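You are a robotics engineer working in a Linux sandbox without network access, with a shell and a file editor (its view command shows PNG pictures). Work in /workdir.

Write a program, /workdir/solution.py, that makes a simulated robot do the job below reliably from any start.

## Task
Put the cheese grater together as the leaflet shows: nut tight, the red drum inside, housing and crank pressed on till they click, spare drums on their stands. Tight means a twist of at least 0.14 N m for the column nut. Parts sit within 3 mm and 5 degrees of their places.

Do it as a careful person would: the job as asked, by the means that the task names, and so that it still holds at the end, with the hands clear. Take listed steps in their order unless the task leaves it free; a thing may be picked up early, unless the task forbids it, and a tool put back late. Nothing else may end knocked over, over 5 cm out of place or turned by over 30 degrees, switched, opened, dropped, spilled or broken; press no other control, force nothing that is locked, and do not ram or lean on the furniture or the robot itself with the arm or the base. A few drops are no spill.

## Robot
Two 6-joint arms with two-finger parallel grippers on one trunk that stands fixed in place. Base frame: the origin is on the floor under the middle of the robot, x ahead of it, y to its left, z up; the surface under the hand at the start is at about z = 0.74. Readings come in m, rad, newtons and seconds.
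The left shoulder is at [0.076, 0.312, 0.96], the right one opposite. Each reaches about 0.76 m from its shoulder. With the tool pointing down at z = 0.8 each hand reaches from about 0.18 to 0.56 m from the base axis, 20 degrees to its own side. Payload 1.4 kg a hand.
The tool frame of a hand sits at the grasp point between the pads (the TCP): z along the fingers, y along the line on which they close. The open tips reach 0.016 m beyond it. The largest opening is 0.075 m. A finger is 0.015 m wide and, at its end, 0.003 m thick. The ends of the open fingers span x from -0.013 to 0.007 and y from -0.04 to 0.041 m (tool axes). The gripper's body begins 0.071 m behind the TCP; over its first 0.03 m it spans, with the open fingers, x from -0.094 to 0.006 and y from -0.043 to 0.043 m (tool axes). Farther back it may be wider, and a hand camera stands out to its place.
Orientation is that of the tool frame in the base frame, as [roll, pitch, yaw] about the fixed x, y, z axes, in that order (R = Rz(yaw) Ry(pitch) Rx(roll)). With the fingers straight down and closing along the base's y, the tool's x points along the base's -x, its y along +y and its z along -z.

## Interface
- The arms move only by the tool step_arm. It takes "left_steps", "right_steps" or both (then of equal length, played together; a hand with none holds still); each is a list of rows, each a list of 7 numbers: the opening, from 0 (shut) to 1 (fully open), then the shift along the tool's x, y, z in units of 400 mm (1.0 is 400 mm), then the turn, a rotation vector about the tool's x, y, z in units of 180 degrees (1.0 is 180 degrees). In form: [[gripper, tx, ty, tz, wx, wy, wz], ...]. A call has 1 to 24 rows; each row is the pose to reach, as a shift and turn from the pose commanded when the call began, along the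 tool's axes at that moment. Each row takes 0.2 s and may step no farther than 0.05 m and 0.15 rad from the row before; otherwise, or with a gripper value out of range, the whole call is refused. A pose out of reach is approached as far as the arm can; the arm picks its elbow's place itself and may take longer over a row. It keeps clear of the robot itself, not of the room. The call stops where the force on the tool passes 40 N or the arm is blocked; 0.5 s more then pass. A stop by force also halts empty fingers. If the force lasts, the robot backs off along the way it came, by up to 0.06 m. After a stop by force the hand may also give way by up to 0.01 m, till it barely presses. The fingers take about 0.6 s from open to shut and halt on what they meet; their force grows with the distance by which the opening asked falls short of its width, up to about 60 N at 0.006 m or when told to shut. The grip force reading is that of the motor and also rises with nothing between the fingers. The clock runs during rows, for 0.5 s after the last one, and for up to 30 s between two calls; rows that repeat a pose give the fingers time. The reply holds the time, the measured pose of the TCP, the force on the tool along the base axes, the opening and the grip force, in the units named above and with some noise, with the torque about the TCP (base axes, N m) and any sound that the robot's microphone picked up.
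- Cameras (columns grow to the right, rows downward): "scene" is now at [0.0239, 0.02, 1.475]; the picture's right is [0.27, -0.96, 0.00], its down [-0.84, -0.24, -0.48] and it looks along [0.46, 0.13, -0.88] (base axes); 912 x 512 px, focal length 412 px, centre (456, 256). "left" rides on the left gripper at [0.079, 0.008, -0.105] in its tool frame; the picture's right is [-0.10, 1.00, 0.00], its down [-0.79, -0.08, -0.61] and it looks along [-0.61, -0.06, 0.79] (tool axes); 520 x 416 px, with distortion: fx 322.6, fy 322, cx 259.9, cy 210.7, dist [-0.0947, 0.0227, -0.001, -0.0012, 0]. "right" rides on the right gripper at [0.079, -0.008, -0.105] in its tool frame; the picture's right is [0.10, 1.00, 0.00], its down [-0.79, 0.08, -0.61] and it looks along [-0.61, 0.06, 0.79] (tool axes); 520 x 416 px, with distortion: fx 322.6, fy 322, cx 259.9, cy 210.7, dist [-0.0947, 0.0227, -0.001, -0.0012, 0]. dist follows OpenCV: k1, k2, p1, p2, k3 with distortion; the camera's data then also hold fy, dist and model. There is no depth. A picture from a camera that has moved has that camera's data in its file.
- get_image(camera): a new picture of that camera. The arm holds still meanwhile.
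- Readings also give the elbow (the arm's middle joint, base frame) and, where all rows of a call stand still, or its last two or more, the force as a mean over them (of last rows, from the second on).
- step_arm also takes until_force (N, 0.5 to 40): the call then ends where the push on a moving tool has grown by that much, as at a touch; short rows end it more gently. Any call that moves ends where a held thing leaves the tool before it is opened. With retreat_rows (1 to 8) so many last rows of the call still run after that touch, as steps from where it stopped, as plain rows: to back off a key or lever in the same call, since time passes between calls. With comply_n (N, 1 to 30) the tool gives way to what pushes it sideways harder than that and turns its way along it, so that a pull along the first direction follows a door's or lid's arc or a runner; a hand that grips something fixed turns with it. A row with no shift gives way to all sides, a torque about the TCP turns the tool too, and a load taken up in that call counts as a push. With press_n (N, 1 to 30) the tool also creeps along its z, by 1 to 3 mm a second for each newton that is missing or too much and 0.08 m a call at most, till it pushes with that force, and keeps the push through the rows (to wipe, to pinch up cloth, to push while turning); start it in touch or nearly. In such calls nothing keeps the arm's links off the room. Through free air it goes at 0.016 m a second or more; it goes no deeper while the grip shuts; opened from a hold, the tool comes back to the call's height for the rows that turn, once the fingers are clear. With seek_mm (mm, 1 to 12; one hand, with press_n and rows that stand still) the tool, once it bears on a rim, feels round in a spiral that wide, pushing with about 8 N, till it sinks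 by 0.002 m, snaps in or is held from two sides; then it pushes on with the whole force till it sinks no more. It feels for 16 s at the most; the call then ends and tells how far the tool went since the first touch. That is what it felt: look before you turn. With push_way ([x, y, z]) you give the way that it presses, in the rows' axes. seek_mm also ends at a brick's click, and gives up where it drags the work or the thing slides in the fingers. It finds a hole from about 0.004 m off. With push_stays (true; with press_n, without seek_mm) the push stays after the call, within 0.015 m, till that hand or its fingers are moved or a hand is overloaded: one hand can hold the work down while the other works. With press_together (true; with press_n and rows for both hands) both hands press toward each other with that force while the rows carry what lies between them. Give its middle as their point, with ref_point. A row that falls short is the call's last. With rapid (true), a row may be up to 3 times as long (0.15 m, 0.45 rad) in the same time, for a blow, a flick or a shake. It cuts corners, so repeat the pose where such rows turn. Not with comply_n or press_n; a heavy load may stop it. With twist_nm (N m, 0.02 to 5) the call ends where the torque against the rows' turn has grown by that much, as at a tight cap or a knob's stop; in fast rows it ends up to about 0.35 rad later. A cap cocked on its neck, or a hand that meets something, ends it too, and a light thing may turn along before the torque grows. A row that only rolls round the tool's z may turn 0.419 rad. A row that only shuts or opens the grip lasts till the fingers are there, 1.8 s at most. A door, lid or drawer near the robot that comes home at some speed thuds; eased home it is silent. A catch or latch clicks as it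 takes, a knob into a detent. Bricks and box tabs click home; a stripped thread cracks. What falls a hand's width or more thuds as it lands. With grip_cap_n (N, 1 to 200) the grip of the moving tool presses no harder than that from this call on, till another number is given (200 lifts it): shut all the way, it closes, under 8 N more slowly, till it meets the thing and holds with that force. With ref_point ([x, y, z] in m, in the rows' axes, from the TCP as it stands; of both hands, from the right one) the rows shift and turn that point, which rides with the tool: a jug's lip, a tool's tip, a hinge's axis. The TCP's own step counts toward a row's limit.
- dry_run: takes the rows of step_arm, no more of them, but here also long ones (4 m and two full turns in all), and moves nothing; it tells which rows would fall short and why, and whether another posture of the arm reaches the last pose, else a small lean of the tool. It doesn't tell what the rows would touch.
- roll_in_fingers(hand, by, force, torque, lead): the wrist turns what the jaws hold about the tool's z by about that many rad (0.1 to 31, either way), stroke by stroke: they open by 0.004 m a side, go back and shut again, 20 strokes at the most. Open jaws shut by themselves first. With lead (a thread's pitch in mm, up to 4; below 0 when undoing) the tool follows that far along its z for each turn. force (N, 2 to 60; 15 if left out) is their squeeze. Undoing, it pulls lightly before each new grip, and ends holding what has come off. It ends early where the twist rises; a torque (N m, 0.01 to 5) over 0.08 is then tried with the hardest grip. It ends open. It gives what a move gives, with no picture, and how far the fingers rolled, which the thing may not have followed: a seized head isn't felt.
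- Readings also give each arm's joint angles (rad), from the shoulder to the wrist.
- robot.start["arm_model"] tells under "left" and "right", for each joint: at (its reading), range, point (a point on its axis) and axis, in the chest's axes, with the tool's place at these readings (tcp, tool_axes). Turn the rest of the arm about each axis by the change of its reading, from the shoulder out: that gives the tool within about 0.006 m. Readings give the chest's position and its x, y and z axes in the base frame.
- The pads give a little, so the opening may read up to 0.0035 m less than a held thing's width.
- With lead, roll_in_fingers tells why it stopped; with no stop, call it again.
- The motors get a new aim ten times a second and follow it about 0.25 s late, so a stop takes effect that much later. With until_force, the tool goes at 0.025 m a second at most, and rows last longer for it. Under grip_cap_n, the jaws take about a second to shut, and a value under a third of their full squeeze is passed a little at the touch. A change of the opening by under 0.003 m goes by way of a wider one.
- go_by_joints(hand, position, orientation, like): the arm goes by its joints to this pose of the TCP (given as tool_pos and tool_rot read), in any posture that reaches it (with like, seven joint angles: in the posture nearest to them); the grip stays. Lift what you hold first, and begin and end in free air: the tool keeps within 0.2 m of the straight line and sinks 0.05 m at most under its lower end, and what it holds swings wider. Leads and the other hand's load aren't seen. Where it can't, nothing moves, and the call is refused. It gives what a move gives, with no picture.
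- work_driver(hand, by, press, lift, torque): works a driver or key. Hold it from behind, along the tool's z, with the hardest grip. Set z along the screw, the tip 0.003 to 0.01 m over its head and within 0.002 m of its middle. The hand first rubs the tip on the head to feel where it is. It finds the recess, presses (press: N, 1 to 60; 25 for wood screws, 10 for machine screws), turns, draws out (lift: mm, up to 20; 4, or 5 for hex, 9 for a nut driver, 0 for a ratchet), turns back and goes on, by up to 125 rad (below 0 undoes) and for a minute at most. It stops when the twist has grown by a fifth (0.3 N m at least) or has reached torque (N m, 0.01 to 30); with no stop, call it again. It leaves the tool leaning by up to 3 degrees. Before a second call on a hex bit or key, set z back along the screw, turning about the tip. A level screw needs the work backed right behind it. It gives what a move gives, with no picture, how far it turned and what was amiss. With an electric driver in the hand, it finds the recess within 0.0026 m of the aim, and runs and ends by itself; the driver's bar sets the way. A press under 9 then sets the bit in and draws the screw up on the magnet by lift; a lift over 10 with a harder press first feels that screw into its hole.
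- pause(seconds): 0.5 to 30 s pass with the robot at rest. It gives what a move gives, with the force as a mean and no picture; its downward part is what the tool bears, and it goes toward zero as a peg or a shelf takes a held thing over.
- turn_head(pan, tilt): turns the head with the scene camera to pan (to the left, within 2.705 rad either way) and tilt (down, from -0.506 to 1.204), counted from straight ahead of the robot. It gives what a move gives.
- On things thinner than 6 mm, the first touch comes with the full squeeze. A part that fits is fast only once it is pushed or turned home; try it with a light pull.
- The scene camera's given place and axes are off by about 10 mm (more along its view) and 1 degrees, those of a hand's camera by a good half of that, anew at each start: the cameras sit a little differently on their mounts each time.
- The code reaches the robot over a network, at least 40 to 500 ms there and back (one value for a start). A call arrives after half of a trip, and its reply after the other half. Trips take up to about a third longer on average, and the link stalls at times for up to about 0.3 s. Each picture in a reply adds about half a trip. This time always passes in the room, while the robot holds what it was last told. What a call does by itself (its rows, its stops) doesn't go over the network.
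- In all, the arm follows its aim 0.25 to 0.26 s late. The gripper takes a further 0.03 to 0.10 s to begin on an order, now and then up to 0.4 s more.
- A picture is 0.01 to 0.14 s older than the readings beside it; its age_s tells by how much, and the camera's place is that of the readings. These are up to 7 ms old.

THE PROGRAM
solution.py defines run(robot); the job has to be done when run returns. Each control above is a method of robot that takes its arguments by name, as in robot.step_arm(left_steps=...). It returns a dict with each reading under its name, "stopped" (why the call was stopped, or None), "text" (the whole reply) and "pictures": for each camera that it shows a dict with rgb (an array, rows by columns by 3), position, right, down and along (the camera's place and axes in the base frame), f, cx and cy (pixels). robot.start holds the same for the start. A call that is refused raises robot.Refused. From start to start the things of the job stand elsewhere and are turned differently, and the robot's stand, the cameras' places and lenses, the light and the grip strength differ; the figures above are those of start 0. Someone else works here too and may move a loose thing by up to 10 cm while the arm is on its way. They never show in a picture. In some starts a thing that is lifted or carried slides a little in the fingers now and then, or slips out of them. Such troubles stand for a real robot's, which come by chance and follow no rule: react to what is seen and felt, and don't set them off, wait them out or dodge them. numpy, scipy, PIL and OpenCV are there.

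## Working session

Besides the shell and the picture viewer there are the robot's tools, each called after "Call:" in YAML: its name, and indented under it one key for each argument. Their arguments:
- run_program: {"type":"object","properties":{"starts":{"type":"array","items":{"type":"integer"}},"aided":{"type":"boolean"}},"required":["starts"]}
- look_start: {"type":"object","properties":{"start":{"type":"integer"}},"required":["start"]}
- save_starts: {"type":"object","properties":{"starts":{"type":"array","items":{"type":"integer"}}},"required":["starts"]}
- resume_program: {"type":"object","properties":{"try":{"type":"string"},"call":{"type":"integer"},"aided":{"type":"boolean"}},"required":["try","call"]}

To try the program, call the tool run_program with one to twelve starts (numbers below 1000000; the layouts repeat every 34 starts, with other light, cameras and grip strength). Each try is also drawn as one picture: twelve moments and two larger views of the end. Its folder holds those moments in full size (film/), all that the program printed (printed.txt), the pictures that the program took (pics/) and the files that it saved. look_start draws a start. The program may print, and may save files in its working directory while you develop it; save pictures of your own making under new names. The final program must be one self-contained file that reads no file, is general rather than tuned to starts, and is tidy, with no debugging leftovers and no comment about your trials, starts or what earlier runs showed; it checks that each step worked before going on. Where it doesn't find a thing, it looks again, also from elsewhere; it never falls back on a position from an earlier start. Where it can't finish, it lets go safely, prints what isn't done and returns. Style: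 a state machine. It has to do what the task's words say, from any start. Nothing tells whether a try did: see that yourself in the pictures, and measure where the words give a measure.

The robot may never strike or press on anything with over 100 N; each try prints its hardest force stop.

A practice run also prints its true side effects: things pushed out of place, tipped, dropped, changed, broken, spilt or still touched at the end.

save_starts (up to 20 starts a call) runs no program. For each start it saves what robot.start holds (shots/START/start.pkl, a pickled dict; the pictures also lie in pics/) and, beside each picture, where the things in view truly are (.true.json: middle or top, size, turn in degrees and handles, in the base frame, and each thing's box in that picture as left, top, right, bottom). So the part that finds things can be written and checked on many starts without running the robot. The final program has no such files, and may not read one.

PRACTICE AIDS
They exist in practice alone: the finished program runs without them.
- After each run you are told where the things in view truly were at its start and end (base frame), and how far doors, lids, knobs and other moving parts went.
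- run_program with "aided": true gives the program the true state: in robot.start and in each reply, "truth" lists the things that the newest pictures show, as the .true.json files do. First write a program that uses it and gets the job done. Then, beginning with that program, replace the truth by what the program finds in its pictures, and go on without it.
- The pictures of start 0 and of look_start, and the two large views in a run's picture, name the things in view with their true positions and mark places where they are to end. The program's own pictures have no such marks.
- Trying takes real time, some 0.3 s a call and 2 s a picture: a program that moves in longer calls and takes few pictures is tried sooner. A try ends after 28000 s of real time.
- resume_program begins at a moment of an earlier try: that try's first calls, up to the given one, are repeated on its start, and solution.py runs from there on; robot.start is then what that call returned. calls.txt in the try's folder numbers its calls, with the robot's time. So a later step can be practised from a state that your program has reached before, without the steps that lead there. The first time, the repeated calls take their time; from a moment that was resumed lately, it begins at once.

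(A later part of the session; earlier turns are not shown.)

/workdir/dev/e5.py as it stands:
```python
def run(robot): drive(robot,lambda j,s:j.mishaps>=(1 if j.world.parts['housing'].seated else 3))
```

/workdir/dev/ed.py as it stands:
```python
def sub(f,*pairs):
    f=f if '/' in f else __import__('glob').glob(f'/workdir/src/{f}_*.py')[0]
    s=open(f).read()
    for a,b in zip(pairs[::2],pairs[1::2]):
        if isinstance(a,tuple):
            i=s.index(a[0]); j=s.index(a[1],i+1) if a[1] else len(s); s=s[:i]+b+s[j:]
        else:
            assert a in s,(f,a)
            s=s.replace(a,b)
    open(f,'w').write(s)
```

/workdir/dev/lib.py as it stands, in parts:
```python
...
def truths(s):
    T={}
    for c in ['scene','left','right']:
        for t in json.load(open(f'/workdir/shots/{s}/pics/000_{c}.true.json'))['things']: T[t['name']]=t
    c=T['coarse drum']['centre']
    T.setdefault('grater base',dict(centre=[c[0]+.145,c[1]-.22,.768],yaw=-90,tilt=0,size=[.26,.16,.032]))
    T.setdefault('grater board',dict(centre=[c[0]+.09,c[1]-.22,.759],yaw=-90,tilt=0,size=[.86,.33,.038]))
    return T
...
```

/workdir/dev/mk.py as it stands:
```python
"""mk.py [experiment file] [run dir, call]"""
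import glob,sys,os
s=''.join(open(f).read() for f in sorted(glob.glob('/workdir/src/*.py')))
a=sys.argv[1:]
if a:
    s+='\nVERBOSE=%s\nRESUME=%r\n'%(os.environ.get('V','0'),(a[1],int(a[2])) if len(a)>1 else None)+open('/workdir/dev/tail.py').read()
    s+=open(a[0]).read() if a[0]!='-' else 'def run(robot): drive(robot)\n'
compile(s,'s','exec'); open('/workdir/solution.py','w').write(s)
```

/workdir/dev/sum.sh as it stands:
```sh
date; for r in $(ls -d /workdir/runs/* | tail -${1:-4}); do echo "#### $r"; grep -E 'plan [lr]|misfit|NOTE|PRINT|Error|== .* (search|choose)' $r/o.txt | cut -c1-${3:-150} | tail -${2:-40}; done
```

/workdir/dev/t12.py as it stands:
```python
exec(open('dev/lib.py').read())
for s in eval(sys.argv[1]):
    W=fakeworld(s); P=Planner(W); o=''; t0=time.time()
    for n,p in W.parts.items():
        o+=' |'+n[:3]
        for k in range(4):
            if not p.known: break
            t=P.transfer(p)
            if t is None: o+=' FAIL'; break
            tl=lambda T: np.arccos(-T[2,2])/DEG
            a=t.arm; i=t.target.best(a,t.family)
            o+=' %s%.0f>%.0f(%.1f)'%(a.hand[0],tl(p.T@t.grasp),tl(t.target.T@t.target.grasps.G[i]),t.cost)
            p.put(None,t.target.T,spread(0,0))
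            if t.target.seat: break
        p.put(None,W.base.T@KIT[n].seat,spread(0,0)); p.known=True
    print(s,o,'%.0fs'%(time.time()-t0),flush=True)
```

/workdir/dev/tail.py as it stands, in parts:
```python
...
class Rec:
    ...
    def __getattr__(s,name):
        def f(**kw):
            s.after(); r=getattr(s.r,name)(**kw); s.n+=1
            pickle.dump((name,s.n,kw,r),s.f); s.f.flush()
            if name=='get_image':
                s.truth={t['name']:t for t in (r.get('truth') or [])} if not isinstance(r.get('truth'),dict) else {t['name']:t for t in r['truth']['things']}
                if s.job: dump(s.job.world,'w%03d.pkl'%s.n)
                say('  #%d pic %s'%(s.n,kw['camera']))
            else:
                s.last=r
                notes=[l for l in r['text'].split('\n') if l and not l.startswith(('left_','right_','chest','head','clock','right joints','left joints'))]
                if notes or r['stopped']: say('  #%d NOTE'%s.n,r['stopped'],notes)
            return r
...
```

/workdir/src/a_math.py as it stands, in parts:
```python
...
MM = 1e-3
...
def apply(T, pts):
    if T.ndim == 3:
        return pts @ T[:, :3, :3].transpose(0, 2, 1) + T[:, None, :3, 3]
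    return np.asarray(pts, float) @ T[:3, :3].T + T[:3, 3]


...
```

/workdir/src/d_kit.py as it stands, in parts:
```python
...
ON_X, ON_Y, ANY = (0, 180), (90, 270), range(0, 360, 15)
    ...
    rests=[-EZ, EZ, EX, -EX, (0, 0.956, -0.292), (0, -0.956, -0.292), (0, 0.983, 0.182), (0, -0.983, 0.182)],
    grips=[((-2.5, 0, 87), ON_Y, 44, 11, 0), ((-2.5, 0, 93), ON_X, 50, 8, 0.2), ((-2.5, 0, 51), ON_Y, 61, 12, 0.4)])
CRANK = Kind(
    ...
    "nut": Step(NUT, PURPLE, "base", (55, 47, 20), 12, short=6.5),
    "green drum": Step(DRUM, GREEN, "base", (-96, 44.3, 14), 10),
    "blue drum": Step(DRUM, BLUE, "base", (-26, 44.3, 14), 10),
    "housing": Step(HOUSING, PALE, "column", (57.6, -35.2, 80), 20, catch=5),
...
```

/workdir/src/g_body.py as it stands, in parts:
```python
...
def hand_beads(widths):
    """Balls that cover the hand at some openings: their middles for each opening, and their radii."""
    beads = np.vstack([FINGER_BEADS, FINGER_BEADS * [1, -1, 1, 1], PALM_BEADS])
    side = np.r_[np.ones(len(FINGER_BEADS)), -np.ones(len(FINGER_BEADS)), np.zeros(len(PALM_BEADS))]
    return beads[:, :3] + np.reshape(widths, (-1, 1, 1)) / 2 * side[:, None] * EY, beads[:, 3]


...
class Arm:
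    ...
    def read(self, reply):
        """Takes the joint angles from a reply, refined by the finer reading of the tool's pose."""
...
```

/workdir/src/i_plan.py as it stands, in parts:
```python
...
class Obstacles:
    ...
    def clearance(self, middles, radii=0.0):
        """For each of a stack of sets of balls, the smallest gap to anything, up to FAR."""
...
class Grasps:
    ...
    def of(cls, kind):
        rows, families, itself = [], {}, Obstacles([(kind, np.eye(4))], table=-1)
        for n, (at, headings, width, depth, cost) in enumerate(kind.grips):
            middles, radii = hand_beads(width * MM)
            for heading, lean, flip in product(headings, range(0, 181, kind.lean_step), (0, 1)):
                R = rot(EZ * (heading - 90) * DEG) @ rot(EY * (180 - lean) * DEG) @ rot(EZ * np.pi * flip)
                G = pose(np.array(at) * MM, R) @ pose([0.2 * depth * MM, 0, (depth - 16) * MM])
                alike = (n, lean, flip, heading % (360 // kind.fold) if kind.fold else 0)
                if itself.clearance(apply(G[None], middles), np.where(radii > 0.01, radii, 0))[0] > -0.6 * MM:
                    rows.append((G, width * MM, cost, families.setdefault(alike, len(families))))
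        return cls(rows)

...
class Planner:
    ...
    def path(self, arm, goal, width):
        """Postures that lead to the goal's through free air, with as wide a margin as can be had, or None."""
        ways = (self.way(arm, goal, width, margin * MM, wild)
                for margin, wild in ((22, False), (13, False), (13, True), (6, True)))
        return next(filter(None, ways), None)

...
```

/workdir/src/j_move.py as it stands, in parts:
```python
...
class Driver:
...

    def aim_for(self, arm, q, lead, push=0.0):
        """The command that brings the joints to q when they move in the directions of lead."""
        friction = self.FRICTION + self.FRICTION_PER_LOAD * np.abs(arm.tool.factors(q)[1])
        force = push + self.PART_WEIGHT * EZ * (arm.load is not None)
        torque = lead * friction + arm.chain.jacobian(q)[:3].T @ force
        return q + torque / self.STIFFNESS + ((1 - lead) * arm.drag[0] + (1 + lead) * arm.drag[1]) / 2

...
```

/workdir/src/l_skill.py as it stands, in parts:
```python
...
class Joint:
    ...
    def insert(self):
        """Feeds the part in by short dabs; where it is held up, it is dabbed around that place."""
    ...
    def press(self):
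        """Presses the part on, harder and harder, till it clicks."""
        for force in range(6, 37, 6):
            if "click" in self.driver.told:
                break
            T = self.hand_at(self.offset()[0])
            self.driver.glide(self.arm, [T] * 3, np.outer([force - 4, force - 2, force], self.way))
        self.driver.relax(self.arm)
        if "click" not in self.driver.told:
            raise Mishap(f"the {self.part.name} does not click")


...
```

```bash
cd /workdir && bash dev/sum.sh 4 40 130
```

```text
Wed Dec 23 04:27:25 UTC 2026
#### /workdir/runs/019_start12
   misfit 1.3 mm 0.7 deg in base [54.7  6.7 14.1]
== #43 t=100 real=127 cpu=28 choose column
   plan right tilt 25 at [-3.   4.4 19.6] w 0.028 seat True cost 1.0
== #166 t=470 real=675 cpu=40 choose nut
   plan left tilt 10 at [ 0.8  1.4 60.4] w 0.052000000000000005 seat True cost 0.1
   misfit 1.7 mm 0.3 deg in base [-96.1  44.4  15.7]
== #184 t=506 real=723 cpu=49 choose green drum
   plan left tilt 20 at [-3.5 -0.9 58.9] w 0.052000000000000005 seat True cost 0.5
   misfit 1.6 mm 0.3 deg in base [-25.5  44.8  15.3]
== #203 t=538 real=762 cpu=57 choose blue drum
   plan right tilt 31 at [ 1.9 -0.  90.2] w 0.044 seat True cost 0.9
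  #222 NOTE None ['heard: snap']
  #227 NOTE stopped in row 3 (right hand): the arm was blocked; the commanded pose is now the measured one ['stops so far: 1', 'st
PRINT Trouble: stopped in row 3 (right hand): the arm was blocked; the commanded pose is now the measured one.
  #228 NOTE None ['stops so far: 1']
  #229 NOTE None ['stops so far: 1']
  #230 NOTE None ['stops so far: 1']
  #231 NOTE None ['stops so far: 1']
  #232 NOTE None ['stops so far: 1']
  #233 NOTE None ['stops so far: 1']
  #234 NOTE None ['stops so far: 1']
  #236 NOTE None ['stops so far: 1']
  #237 NOTE None ['stops so far: 1']
  #238 NOTE None ['stops so far: 1']
  #239 NOTE None ['stops so far: 1']
  #240 NOTE stopped in row 4 (right hand): the force on the tool passed its limit at 40 N (the readings are from after the stop); 
PRINT Trouble: stopped in row 4 (right hand): the force on the tool passed its limit at 40 N (the readings are from after the stop
  #241 NOTE None ['stops so far: 2, the hardest at 40 N']
  #242 NOTE None ['stops so far: 2, the hardest at 40 N']
  #243 NOTE None ['stops so far: 2, the hardest at 40 N']
  #245 NOTE None ['stops so far: 2, the hardest at 40 N']
  #246 NOTE None ['stops so far: 2, the hardest at 40 N']
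  #247 NOTE None ['stops so far: 2, the hardest at 40 N']
  #248 NOTE None ['stops so far: 2, the hardest at 40 N']
  #249 NOTE None ['stops so far: 2, the hardest at 40 N']
  #250 NOTE None ['stops so far: 2, the hardest at 40 N']
  #251 NOTE None ['stops so far: 2, the hardest at 40 N']
  #252 NOTE None ['stops so far: 2, the hardest at 40 N']
  #253 NOTE None ['stops so far: 2, the hardest at 40 N']
PRINT Trouble: no hand can take the housing to its place.
#### /workdir/runs/019_start20
== #23 t=59 real=77 cpu=22 choose 
   plan right tilt 0 at [  0.  -43.8  54. ] w 0.034 seat True cost 0.0
   misfit 0.6 mm 0.5 deg in base [54.6  5.8 14.5]
== #45 t=90 real=122 cpu=29 choose column
   plan right tilt 1 at [-1.1 -0.5 21. ] w 0.028 seat True cost 0.1
== #129 t=347 real=485 cpu=38 choose nut
   plan left tilt 10 at [ 0.8  1.4 60.4] w 0.052000000000000005 seat True cost 0.1
   misfit 2.5 mm 0.3 deg in base [-96.1  45.5  16.1]
== #150 t=384 real=530 cpu=45 choose green drum
   plan left tilt 19 at [-2.6  2.6 58.9] w 0.052000000000000005 seat True cost 0.6
   misfit 1.3 mm 0.2 deg in base [-26.8  43.7  14.9]
== #169 t=417 real=576 cpu=53 choose blue drum
   plan right tilt 10 at [ 0.5 -0.  91.5] w 0.044 seat True cost 0.3
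  #187 NOTE None ['heard: snap']
PRINT Trouble: the housing does not click.
  #200 NOTE stopped in row 22 (right hand): the held thing left the tool; the commanded pose is now the measured one ['stopped in 
PRINT Trouble: stopped in row 22 (right hand): the held thing left the tool; the commanded pose is now the measured one.
== #204 t=482 real=678 cpu=64 search housing
   plan right tilt 11 at [-2.5 -7.6 90. ] w 0.05 seat False cost 5.8
  #219 NOTE None ['heard: pop']
  #222 NOTE stopped in row 23 (right hand): the force on the tool passed its limit at 40 N (the readings are from after the stop);
PRINT Trouble: stopped in row 23 (right hand): the force on the tool passed its limit at 40 N (the readings are from after the sto
#### /workdir/runs/019_start29
== #23 t=61 real=79 cpu=21 choose 
   plan right tilt 20 at [ -0.  -44.3  52.9] w 0.034 seat True cost 0.3
   misfit 0.6 mm 0.3 deg in base [54.6  6.2 14.2]
== #43 t=89 real=118 cpu=29 choose column
   plan right tilt 29 at [-6.   0.5 19.1] w 0.028 seat True cost 1.3
== #157 t=439 real=673 cpu=41 choose nut
   plan left tilt 29 at [-4.1  0.  58.3] w 0.052000000000000005 seat True cost 0.7
   misfit 0.6 mm 0.4 deg in base [-96.   43.9  14.6]
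== #177 t=472 real=717 cpu=49 choose green drum
   plan left tilt 49 at [-3.3  3.3 56.7] w 0.052000000000000005 seat True cost 2.6
   misfit 1.1 mm 0.4 deg in base [-25.3  44.6  14.6]
== #198 t=505 real=758 cpu=56 choose blue drum
   plan right tilt 30 at [-2.5 -5.4 99.1] w 0.05 seat True cost 1.1
PRINT Trouble: the fingers closed to 60 mm on the housing.
== #210 t=527 real=782 cpu=60 search housing
   plan right tilt 40 at [-2.5 -6.4 98.1] w 0.05 seat True cost 1.5
PRINT Trouble: the fingers closed to 59 mm on the housing.
== #222 t=549 real=805 cpu=64 search housing
   plan right tilt 50 at [-2.5 -7.2 96.9] w 0.05 seat True cost 2.2
PRINT Trouble: the fingers closed to 59 mm on the housing.
#### /workdir/runs/019_start4
== #23 t=56 real=76 cpu=21 choose 
   plan right tilt 10 at [  3.1 -41.   53.5] w 0.03 seat True cost 0.1
   misfit 0.6 mm 0.6 deg in base [55.4  5.7 14.6]
== #42 t=90 real=122 cpu=29 choose column
   plan left tilt 4 at [-1.  -0.7 21. ] w 0.028 seat True cost 0.2
  #124 NOTE stopped in row 18 (left hand): the held thing left the tool; the commanded pose is now the measured one ['stopped in r
  #137 NOTE stopped in row 18 (left hand): the held thing left the tool; the commanded pose is now the measured one ['stopped in r
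== #150 t=423 real=585 cpu=43 choose nut
   plan left tilt 0 at [-0.   2.4 60. ] w 0.052000000000000005 seat True cost 0.0
   misfit 1.8 mm 0.2 deg in base [-96.5  44.4  15.7]
== #167 t=451 real=624 cpu=51 choose green drum
   plan left tilt 0 at [-0.6  2.3 60. ] w 0.052000000000000005 seat True cost 0.0
   misfit 1.6 mm 0.3 deg in base [-26.3  44.7  15.5]
== #184 t=481 real=664 cpu=58 choose blue drum
   plan right tilt 10 at [-5.5  0.  91.5] w 0.044 seat False cost 3.4
   plan left tilt 9 at [-5.5  0.  91.5] w 0.044 seat True cost 0.1
  #215 NOTE None ['heard: snap']
PRINT Trouble: the housing does not click.
  #226 NOTE None ['heard: pop']
   plan left tilt 20 at [-6.3  0.  90.9] w 0.044 seat True cost 0.3
  #279 NOTE None ['heard: snap']
PRINT Trouble: the housing does not click.
  #290 NOTE None ['left hand out of reach, approached as far as the arm can: row 6 (row 6: the arm would meet the other arm; short
PRINT Trouble: a pose was out of reach.
```

```bash
cd /workdir && for r in 12 20 4; do echo "### $r"; sed -n '/fit housing/,/recover/p' runs/019_start$r/o.txt | head -22 | cut -c1-170; done; python3 dev/show.py 019_start29 207 211
```

```text
### 12
== #215 t=563 real=788 cpu=61 fit housing
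  #219 pic right
     housing True q0.56 n303 s0 d[-0.1  0.2  0.1 -0.2  0.  -0.1] err [-3.4 -3.   0.4] tilt 0.6/3
   > to 8 #220 h 8.7 [-0.4  3.8  8.7] [0.4 0.  0.2] F [5.3, 2.2, 0.1] M [0.03, 0.06, 0.02] w 0.0444
   > to -3 #221 h 2.3 [1.4 2.1 2.3] [ 0.6 -0.4  0.1] F [5.8, 3.3, 1.6] M [-0.02, 0.09, -0.06] w 0.0444
  #222 NOTE None ['heard: snap']
   > push 6 #222 h -0.2 [ 0.6  1.8 -0.2] [-0.   0.   0.2] F [-2.9, -1.1, 2.7] M [0.54, -0.71, -0.19] w 0.0444
   > push 12 #223 h -1.8 [-0.  -0.6 -1.8] [ 0.1 -0.   0.1] F [1.9, 0.8, 12.0] M [0.34, -0.13, 0.06] w 0.0444
   > push 18 #224 h -3.9 [-2.2 -1.6 -3.9] [-0.3  0.6  0.2] F [-0.8, -1.2, 17.6] M [0.43, -0.33, -0.02] w 0.0444
   > push 24 #225 h -6.7 [-5.  -3.3 -6.7] [-0.5  0.8  0.2] F [2.0, -0.6, 21.6] M [0.25, 0.39, 0.16] w 0.0444
   > push 30 #226 h -13.5 [ -7.2  -3.7 -13.5] [-0.9  1.5  0.3] F [0.0, 0.3, 28.4] M [0.27, 0.16, 0.18] w 0.0444
  #227 NOTE stopped in row 3 (right hand): the arm was blocked; the commanded pose is now the measured one ['stops so far: 1', 'stopped in row 3 (right hand): the arm was
PRINT Trouble: stopped in row 3 (right hand): the arm was blocked; the commanded pose is now the measured one.
== #227 t=581 real=818 cpu=62 recover housing
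### 20
== #182 t=449 real=618 cpu=62 fit housing
  #185 pic right
     housing True q0.55 n297 s0 d[-0.1 -0.   0.1  0.  -0.  -0. ] err [-3.9 -2.3  0.5] tilt 0.7/2
   > to 8 #186 h 7.5 [0.1 0.8 7.5] [ 0.4 -0.2  0.2] F [-0.9, -0.9, -2.4] M [0.06, 0.02, -0.02] w 0.0444
  #187 NOTE None ['heard: snap']
   > to -4 #187 h 0.6 [-0.2  1.6  0.6] [ 0.2 -0.   0.2] F [1.3, -0.1, 4.0] M [0.33, 0.01, -0.01] w 0.0444
   > push 6 #188 h -0.2 [-0.1  0.1 -0.2] [ 0.3  0.1 -0. ] F [-4.1, -2.4, 4.8] M [0.38, -0.17, 0.09] w 0.0444
   > push 12 #189 h -1.4 [-1.   1.3 -1.4] [0.2 0.3 0.2] F [-4.7, -3.9, 9.5] M [0.63, -0.54, 0.0] w 0.0444
   > push 18 #190 h -1.8 [-1.2  1.2 -1.8] [0.4 0.2 0.2] F [1.7, 0.0, 17.8] M [0.32, 0.26, 0.06] w 0.0444
   > push 24 #191 h -3.0 [-2.  1. -3.] [0.2 0.5 0.2] F [-3.7, -2.5, 21.4] M [0.51, -0.61, 0.02] w 0.0444
   > push 30 #192 h -6.9 [-4.6 -1.3 -6.9] [0.2 0.9 0. ] F [-1.0, -1.9, 25.2] M [0.27, 0.07, 0.05] w 0.0444
   > push 36 #193 h -9.7 [-5.5 -1.1 -9.7] [-0.1  1.2  0.1] F [3.1, 0.5, 34.5] M [0.19, 0.63, 0.1] w 0.0444
PRINT Trouble: the housing does not click.
== #194 t=466 real=648 cpu=62 recover housing
### 4
== #211 t=546 real=741 cpu=77 fit housing
  #213 pic left
     housing True q0.69 n313 s1 d[ 0.1 -0.1 -0.2  0.1  0.1 -0.2] err [-4.6 -0.6  0.2] tilt 0.3/0
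   > to 8 #214 h 7.4 [-0.3  1.   7.4] [0.1 0.2 0.2] F [0.3, -0.2, 1.0] M [0.04, 0.01, 0.0] w 0.0445
  #215 NOTE None ['heard: snap']
   > to -4 #215 h 0.4 [-1.  -0.1  0.4] [ 0.   0.1 -0.3] F [1.9, -2.6, 5.5] M [0.37, 0.33, 0.04] w 0.0445
   > push 6 #216 h -0.3 [-0.8  0.9 -0.3] [ 0.2  0.2 -0.1] F [0.3, 0.1, 5.5] M [0.25, 0.27, -0.08] w 0.0445
   > push 12 #217 h -1.0 [-1.5  0.4 -1. ] [ 0.2  0.2 -0.2] F [1.1, -1.8, 11.8] M [0.21, 0.5, -0.07] w 0.0445
   > push 18 #218 h -1.6 [-1.4  0.6 -1.6] [-0.   0.2 -0.1] F [2.6, -1.6, 16.2] M [0.27, 0.51, -0.11] w 0.0445
   > push 24 #219 h -3.3 [-1.9  1.  -3.3] [ 0.3  0.3 -0.1] F [-1.0, -1.1, 22.8] M [0.13, 0.35, -0.07] w 0.0445
   > push 30 #220 h -6.4 [-4.5  2.4 -6.4] [ 0.4  0.7 -0.1] F [1.6, -1.6, 26.8] M [0.23, 0.42, -0.08] w 0.0445
   > push 36 #221 h -9.6 [-5.1  2.4 -9.6] [ 0.6  0.9 -0.2] F [2.2, -3.3, 32.8] M [0.24, 0.57, -0.11] w 0.0445
PRINT Trouble: the housing does not click.
== #222 t=562 real=768 cpu=78 recover housing
== #241 t=595 real=819 cpu=87 fit housing
  #243 pic left
     base False q0.24 n262 s12 d[-3.3  3.8  4.8 -0.1 -1.3  0.9] err [14.1  6.4  1. ] tilt 0.0/0
     nut False q0.11 n22 s1 d[-0.1  0.3  0.4 -0.  -0.   0. ] err [16.1  7.   1.1] tilt 0.2/0
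     housing True q0.65 n318 s0 d[-0.  -0.  -0.1  0.  -0.1 -0. ] err [-4.7 -1.4  0.9] tilt 0.3/0
   > to 8 #244 h 20.2 [-0.  -0.6 20.2] [-0.4 -0.3  0. ] F [0.5, -0.9, 9.5] M [0.23, 0.24, -0.01] w 0.0445
   > to 8 #247 h 20.0 [-0.4 -0.4 20. ] [-0.3 -0.4  0.4] F [2.5, -0.8, 10.1] M [0.22, 0.23, -0.06] w 0.0445
  #250 pic leftTraceback (most recent call last):
  File "/workdir/dev/show.py", line 17, in <module>
    raw=a.endswith('r'); n=int(a.rstrip('r')); c=L[n][2]['camera']; p=L[n][3]['pictures'][c]
                                                 ~~~~~~~^^^^^^^^^^
KeyError: 'camera'
```

```bash
cd /workdir && python3 - <<'E'
exec(open('dev/lib.py').read())
for k,t in truths(4).items(): print(k,{a:b for a,b in t.items() if a not in('name','box','box_px')})
E
grep -n 'pic' runs/019_start29/o.txt | tail -12 | tr '\n' ' '; grep -n 'pic' runs/019_start20/o.txt | sed -n '/#17[0-9]/p;/#18[0-9]/p' | tr '\n' ' '
```

```text
grater column {'centre': [0.381, -0.299, 0.795], 'size': [0.044, 0.122, 0.086], 'yaw': 125.0, 'tilt': 0, 'foot_top_z': [0.752, 0.838]}
coarse drum {'centre': [0.257, 0.332, 0.784], 'size': [0.058, 0.058, 0.099], 'yaw': 0.0, 'tilt': 90, 'foot_top_z': [0.755, 0.813]}
fine drum {'centre': [0.46, 0.311, 0.802], 'size': [0.058, 0.058, 0.099], 'yaw': 91.0, 'tilt': 0, 'foot_top_z': [0.752, 0.851]}
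medium drum {'centre': [0.47, 0.49, 0.802], 'size': [0.058, 0.058, 0.099], 'yaw': 142.0, 'tilt': 0, 'foot_top_z': [0.752, 0.851]}
feed chute {'centre': [0.333, -0.196, 0.779], 'size': [0.058, 0.052, 0.055], 'yaw': 164.0, 'tilt': 0, 'foot_top_z': [0.752, 0.807]}
food pusher {'centre': [0.286, 0.485, 0.793], 'size': [0.051, 0.045, 0.083], 'yaw': -80.0, 'tilt': 0, 'foot_top_z': [0.752, 0.835]}
catch cup {'centre': [0.37, 0.398, 0.778], 'size': [0.057, 0.057, 0.052], 'yaw': 26.0, 'tilt': 0, 'foot_top_z': [0.752, 0.804]}
column nut {'centre': [0.278, 0.103, 0.761], 'size': [0.028, 0.028, 0.018], 'yaw': -50.0, 'tilt': 0, 'foot_top_z': [0.752, 0.77]}
grater housing {'centre': [0.483, -0.091, 0.801], 'size': [0.074, 0.061, 0.098], 'yaw': 88.0, 'tilt': 0, 'foot_top_z': [0.752, 0.85]}
grater crank {'centre': [0.249, -0.116, 0.763], 'size': [0.077, 0.022, 0.056], 'yaw': 0.0, 'tilt': 90, 'foot_top_z': [0.752, 0.774]}
grater board {'centre': [0.347, 0.112, 0.759], 'size': [0.86, 0.33, 0.038], 'yaw': -90.0, 'tilt': 0, 'foot_top_z': [0.74, 0.778]}
grater base {'centre': [0.402, 0.112, 0.768], 'size': [0.26, 0.16, 0.032], 'yaw': -90.0, 'tilt': 0, 'foot_top_z': [0.752, 0.784]}
green napkin {'centre': [0.3, 0.783, 0.76], 'corners': [[0.311, 0.679, 0.741], [0.321, 0.91, 0.754], [0.282, 0.927, 0.741], [0.283, 0.662, 0.741]], 'top_z': 0.801, 'own_corners': [[0.321, 0.768, 0.74], [0.283, 0.662, 0.741], [0.346, 0.743, 0.751], [0.282, 0.927, 0.741]], 'lies_open': 0.18}
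red striped towel {'centre': [0.555, 0.732, 0.759], 'corners': [[0.664, 0.616, 0.764], [0.729, 0.771, 0.742], [0.48, 0.833, 0.741], [0.464, 0.699, 0.741]], 'top_z': 0.808, 'own_corners': [[0.53, 0.819, 0.753], [0.464, 0.699, 0.741], [0.542, 0.623, 0.742], [0.729, 0.771, 0.742]], 'lies_open': 0.31}
233:  #199 pic scene 236:  #202 pic right 241:== #202 t=515 real=769 cpu=60 pick housing 242:  #204 pic right 247:  #214 pic scene 250:  #216 pic right 255:== #216 t=539 real=794 cpu=64 pick housing 256:  #218 pic right 262:  #225 pic scene 265:  #227 pic right 270:== #227 t=560 real=817 cpu=67 pick housing 271:  #229 pic right 197:  #170 pic scene 200:  #173 pic right 205:== #173 t=426 real=589 cpu=60 pick housing 206:  #175 pic right 209:  #179 pic right 211:  #182 pic right 214:  #185 pic right 
```

```bash
cd /workdir && python3 dev/show.py 019_start20 173 175 182 185
```

```text
(no output)
```

View /workdir/v/a.png

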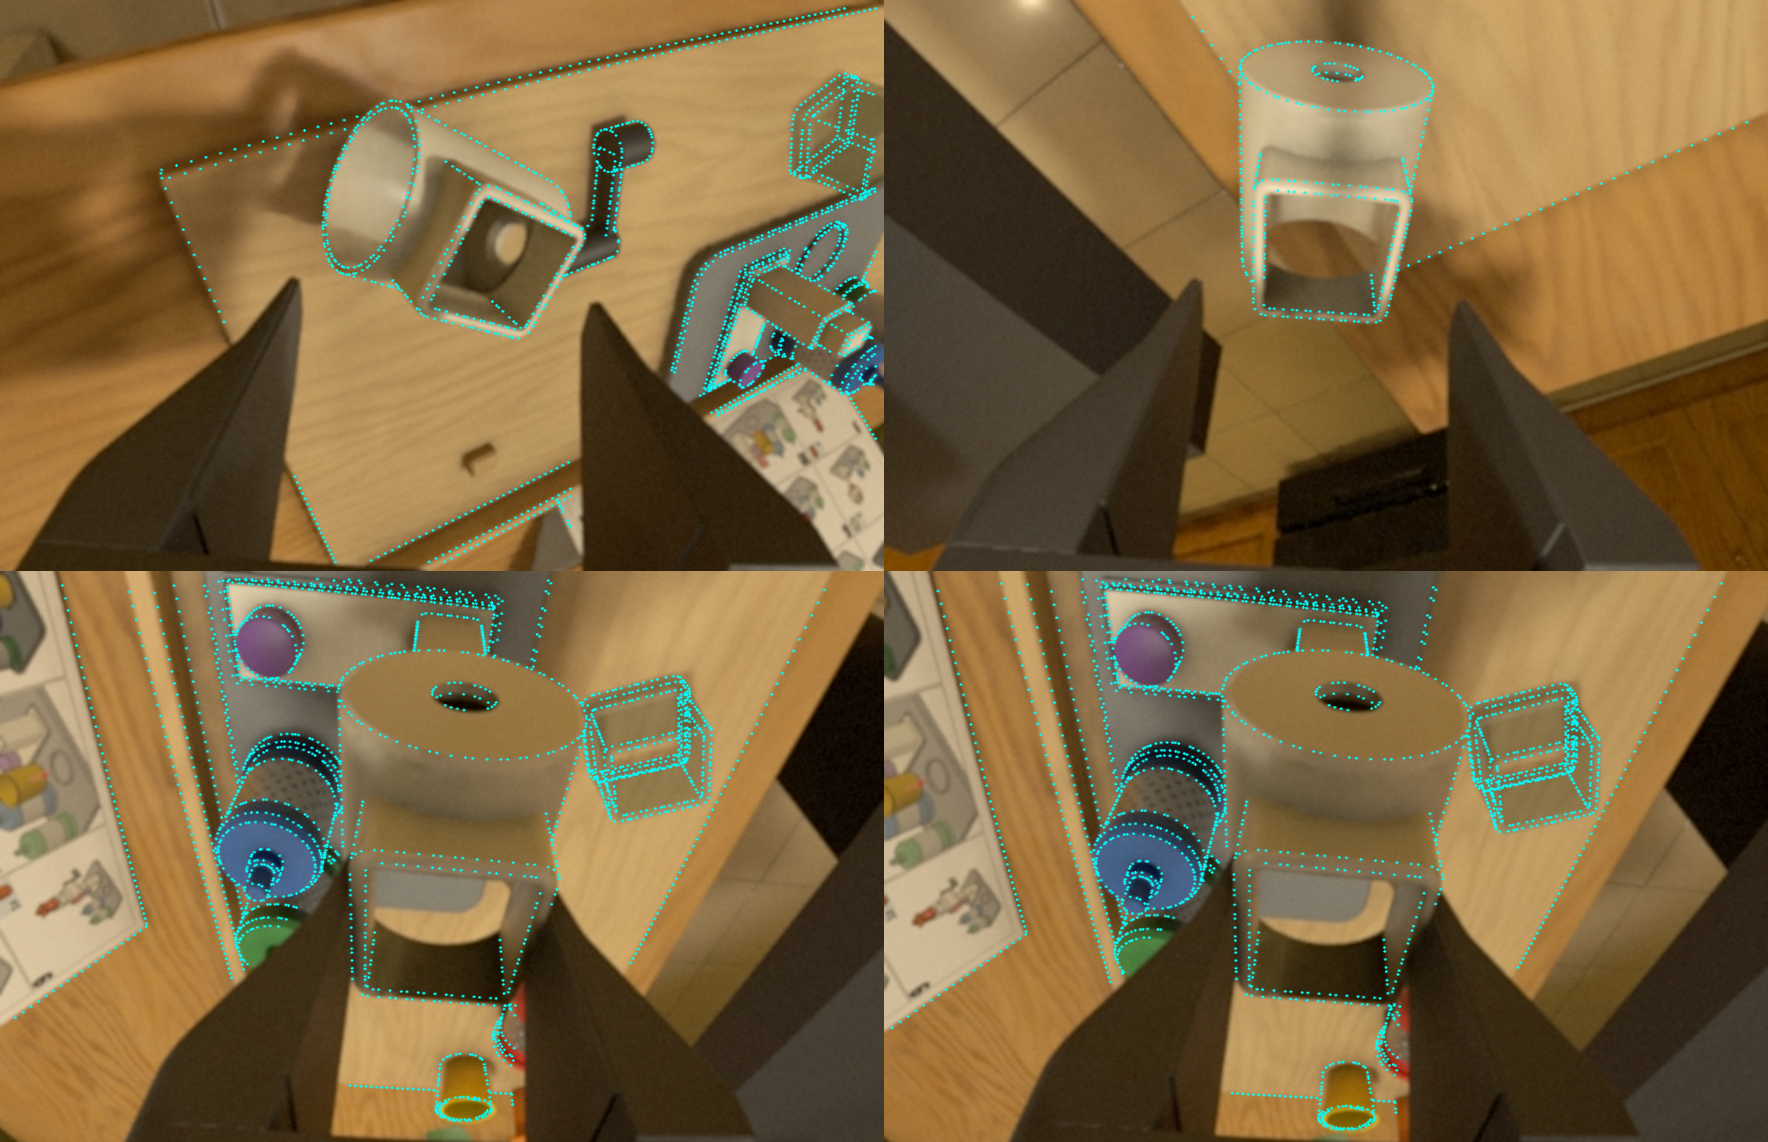

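```bash
cd /workdir && python3 - <<'E'
import sys; sys.path.insert(0,'dev')
from ed import sub
sub('j','''    def aim_for(self''','''    def latched(self):
        """Whether a catch has been heard to take, and has not let go since."""
        return max(self.told.rfind("snap"), self.told.rfind("click")) > self.told.rfind("pop")

    def aim_for(self''')
sub('l','''        for force in range(6, 37, 6):
            if "click" in self.driver.told:
                break
''','''        for force in range(5, 26, 5):
            if self.driver.latched() and force > 5:
                break
''','''        if "click" not in self.driver.told:
''','''        if not self.driver.latched():
''')
sub('d','((-2.5, 0, 93), ON_X, 50, 8, 0.2)','((-2.5, 0, 94), ON_X, 50, 7, 0.3)','(-96, 44.3, 14), 10','(-96, 44.3, 14.8), 10','(-26, 44.3, 14), 10','(-26, 44.3, 14.8), 10')
sub('i','''            middles, radii = hand_beads(width * MM)
''','''            middles, radii = hand_beads([width * MM, (width + 8) * MM])
''','''                if itself.clearance(apply(G[None], middles), np.where(radii > 0.01, radii, 0))[0] > -0.6 * MM:
''','''                shut, closing = itself.clearance(apply(G, middles), np.where(radii > 0.01, radii, 0))
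                if shut > -0.6 * MM and closing > 3 * MM:
''')
sub('/workdir/dev/tail.py',"'right joints','left joints'))]","'right joints','left joints','stop'))]")
E
python3 dev/t12.py '[4,20,12,29,9,0]'; echo "def run(robot): drive(robot,lambda j,s:j.mishaps>=1 or j.part.name=='crank' and s.__name__=='pick')" > dev/e5.py; python3 dev/mk.py dev/e5.py 019_start20 182
```

```text
4  |col r10>10(0.1) |nut l0>0(0.3) |gre l0>0(0.0) |blu l0>0(0.0) |hou r10>10(3.2) l10>10(0.1) |red l18>18(2.6) |cra r10>14(1.6) |chu r30>30(0.7) |pus l20>20(0.9) |cup l40>40(1.4) 9s
20  |col r0>0(0.0) |nut r0>0(0.3) |gre l10>10(0.1) |blu l20>20(0.6) |hou r10>10(0.4) |red l30>30(2.0) |cra r0>10(1.4) |chu r20>20(0.4) |pus l50>50(3.4) |cup l40>40(1.4) 5s
12  |col r20>20(0.3) |nut r30>30(1.3) |gre l10>10(0.2) |blu l20>20(0.6) |hou r30>30(1.0) |red l20>20(2.1) |cra r10>31(1.9) |chu r30>30(1.1) |pus l40>46(6.9) r6>80(2.6) |cup l40>40(1.4) 18s
29  |col r20>20(0.3) |nut r30>30(1.6) |gre l30>30(0.7) |blu l50>50(2.6) |hou r30>30(1.4) |red l20>20(2.8) |cra r10>14(1.8) |chu r40>40(1.2) |pus l0>0(5.5) r50>50(2.5) |cup l40>40(1.4) 8s
9  |col r0>0(3.7) r30>30(0.7) |nut r50>50(3.0) |gre l3>3(4.9) l43>50(1.6) |blu l60>60(3.2) |hou r30>30(6.4) r50>50(2.5) |red l30>41(2.3) |cra r0>30(1.8) |chu r10>10(4.7) r40>40(1.6) |pus l40>47(7.1) l6>80(2.6) |cup l40>40(1.4) 29s
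0  |col r40>40(1.5) |nut r50>50(2.8) |gre l30>30(0.7) |blu l40>40(1.4) |hou r50>50(2.6) |red l15>15(2.1) |cra r10>31(1.9) |chu r50>50(1.9) |pus l50>50(2.5) |cup l25>60(1.8) 4s
```

Call:
resume_program:
  try: "019_start20"
  call: 182
  aided: true

```text
start 20: the program ran to its end; ended at 513 s after 37 calls; force stops 0; side effects: none; picture: runs/020_start20/film.png
truly, at the start (base frame, m): grater column middle [0.426, -0.228, 0.795], turned -104.0 degrees; coarse drum middle [0.307, 0.182, 0.784], turned 81.0 degrees; fine drum middle [0.513, 0.165, 0.802], turned 136.0 degrees; medium drum middle [0.52, 0.291, 0.802], turned 96.0 degrees; feed chute middle [0.304, -0.057, 0.779], turned -156.0 degrees; food pusher middle [0.264, 0.385, 0.793], turned -52.0 degrees; catch cup middle [0.349, 0.332, 0.778], turned -74.0 degrees; column nut middle [0.453, -0.415, 0.761], turned 82.0 degrees; grater housing middle [0.258, -0.374, 0.801], turned 54.0 degrees; grater crank middle [0.3, -0.266, 0.763], turned 0.0 degrees; grater board middle [0.397, -0.038, 0.759], turned -90.0 degrees; grater base middle [0.452, -0.038, 0.768], turned -90.0 degrees; green napkin middle [0.349, 0.633, 0.76], its own corners [[0.371, 0.618, 0.74], [0.333, 0.513, 0.741], [0.396, 0.593, 0.751], [0.332, 0.777, 0.741]], 18% lying open; grater leaflet middle [0.714, -0.066, 0.873], turned -96.0 degrees; red striped towel middle [0.605, 0.582, 0.759], its own corners [[0.579, 0.669, 0.753], [0.514, 0.549, 0.741], [0.592, 0.473, 0.742], [0.778, 0.622, 0.742]], 31% lying open
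truly, at the end (base frame, m): grater column middle [0.457, -0.093, 0.809], turned -90.0 degrees; coarse drum middle [0.416, -0.091, 0.883], turned -1.0 degrees; fine drum middle [0.497, 0.058, 0.816], turned -22.0 degrees; medium drum middle [0.495, -0.011, 0.816], turned 83.0 degrees; feed chute middle [0.304, -0.057, 0.779], turned -157.0 degrees; catch cup middle [0.349, 0.332, 0.778], turned -74.0 degrees; column nut middle [0.498, -0.093, 0.781], turned 174.0 degrees; grater housing middle [0.416, -0.095, 0.881], turned -90.0 degrees; grater crank middle [0.299, -0.266, 0.763], turned 0.0 degrees; grater base middle [0.451, -0.038, 0.768], turned -90.0 degrees; grater board middle [0.397, -0.038, 0.759], turned -90.0 degrees; grater leaflet middle [0.714, -0.066, 0.873], turned -96.0 degrees
```

```bash
cd /workdir; cut -c1-150 $(ls -d runs/* | tail -1)/o.txt | tail -70
```

```text
== #182 t=449 real=0 cpu=4 fit housing
  #184 pic right
     housing True q0.55 n297 s0 d[-0.1  0.   0.   0.   0.  -0. ] err [-4.1 -1.7  1. ] tilt 0.7/2
   > to 8 #185 h 5.8 [-0.4  1.1  5.8] [0.2 0.  0.2] F [0.9, -0.9, -0.7] M [0.0, -0.01, -0.02] w 0.0444
   > push 5 #186 h 1.6 [-0.5  0.5  1.6] [0.2 0.2 0.2] F [2.7, 0.2, 3.8] M [0.06, 0.0, 0.0] w 0.0444
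  #187 NOTE None ['heard: snap']
   > push 10 #187 h -0.3 [-0.9  1.4 -0.3] [0.3 0.2 0.2] F [1.6, 0.3, 9.3] M [0.35, -0.11, 0.03] w 0.0444
== #190 t=460 real=22 cpu=5 verify housing
  #191 pic right
     housing True q0.54 n331 s2 d[-0.  -0.8 -1.3 -0.8  0.3 -0. ] err [-4.  -3.6  0.8] tilt 1.2/0
   misfit 1.4 mm 1.5 deg in base [ 56.3 -34.8  81.9]
   truth housing [0.416, -0.095, 0.881] -90.0 0
   truth base [0.451, -0.038, 0.768] -90.0 0
== #191 t=460 real=25 cpu=6 choose housing
  #192 pic scene
     red drum True q0.66 n155 s1 d[-0.  -0.  -0.3  0.1 -0.   0. ] err [ 2.3  2.3 -3.8] tilt 91.2/90
== #192 t=460 real=27 cpu=7 inspect red drum
  #195 pic left
     red drum True q0.76 n395 s0 d[-0.   0.1 -0.2  0.1  0.1 -0.1] err [-0.6  0.3  2.3] tilt 90.4/90
     find red drum True 1.09 err [-0.6  0.3  2.3] tilt 90.4/90
== #195 t=469 real=35 cpu=8 plan red drum
   plan left tilt 32 at [-7.8  2.1 -2. ] w 0.058 seat True cost 2.0
== #195 t=469 real=36 cpu=8 pick red drum
  #197 pic left
     red drum True q0.80 n353 s2 d[ 0.9 -0.6  1.6 -0.2 -0.6 -0.9] err [-0.1 -0.7  1.2] tilt 90.3/90
== #199 t=477 real=46 cpu=9 carry red drum
  #201 pic left
     red drum True q0.80 n333 s1 d[ 0.3 -0.3  0.7 -0.5 -0.1 -0.1] err [-0.5 -1.2  1.1] tilt 89.8/90
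  #203 pic left
     red drum True q0.77 n333 s0 d[ 0.1 -0.   0.2 -0.1 -0.   0. ] err [-3.4 -3.8  0.2] tilt 91.1/91
== #203 t=482 real=56 cpu=10 fit red drum
  #206 pic left
     red drum True q0.73 n332 s0 d[ 0.  -0.   0.  -0.   0.1 -0.1] err [-3.4 -3.2  0.1] tilt 90.8/91
   > to 54 #207 h 54.7 [ 0.4 54.7 -0.8] [ 0.1  0.1 -0.3] F [-3.1, 3.4, -1.0] M [-0.02, -0.02, -0.03] w 0.0562
   > to 43 #208 h 45.7 [-1.2 45.8 -0.6] [0.3 0.3 0.2] F [-2.1, 1.5, -1.2] M [0.01, 0.04, -0.02] w 0.0562
   > to 34 #209 h 36.5 [-0.8 36.5 -0.3] [ 0.4  0.2 -0.1] F [-2.8, 2.6, -1.7] M [-0.03, 0.02, -0.06] w 0.0562
   > to 25 #210 h 26.1 [-0.7 26.1 -0.9] [0.2 0.3 0. ] F [-2.8, 1.6, 0.0] M [-0.01, -0.01, -0.05] w 0.0562
   > to 14 #211 h 14.8 [-0.6 14.8 -1. ] [0.3 0.2 0. ] F [-3.4, 2.3, -1.6] M [-0.02, -0.06, -0.05] w 0.0562
   > to 3 #212 h 4.9 [-1.1  4.9 -1.2] [0.4 0.4 0.1] F [-2.4, 2.5, -1.7] M [-0.03, 0.02, -0.05] w 0.0562
== #214 t=502 real=90 cpu=10 verify red drum
  #215 pic left
     red drum True q0.72 n249 s5 d[ 2.  -2.4 -2.2 -1.5 -0.9 -0.2] err [-4.3 -2.4  1.1] tilt 89.8/90
  #217 pic left
     red drum True q0.61 n214 s5 d[-0.  -0.6 -0.6  0.9 -0.3  0.4] err [-3.8 -2.   0.9] tilt 90.3/90
  #219 pic left
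     red drum True q0.61 n214 s5 d[ 0.2 -0.1  0.4 -0.5 -0.6 -0.1] err [-3.9 -1.9  0.9] tilt 90.2/90
PRINT Trouble: the red drum is not home.
   misfit 6.2 mm 0.4 deg in base [  4.9 -34.8 132.1]
   truth red drum [0.416, -0.091, 0.883] -1.0 90
   truth base [0.451, -0.038, 0.768] -90.0 0
== #219 t=513 real=105 cpu=14 plan red drum
```

```bash
cd /workdir && python3 dev/show.py 020_start20 206 215 217 195
```

```text
(no output)
```

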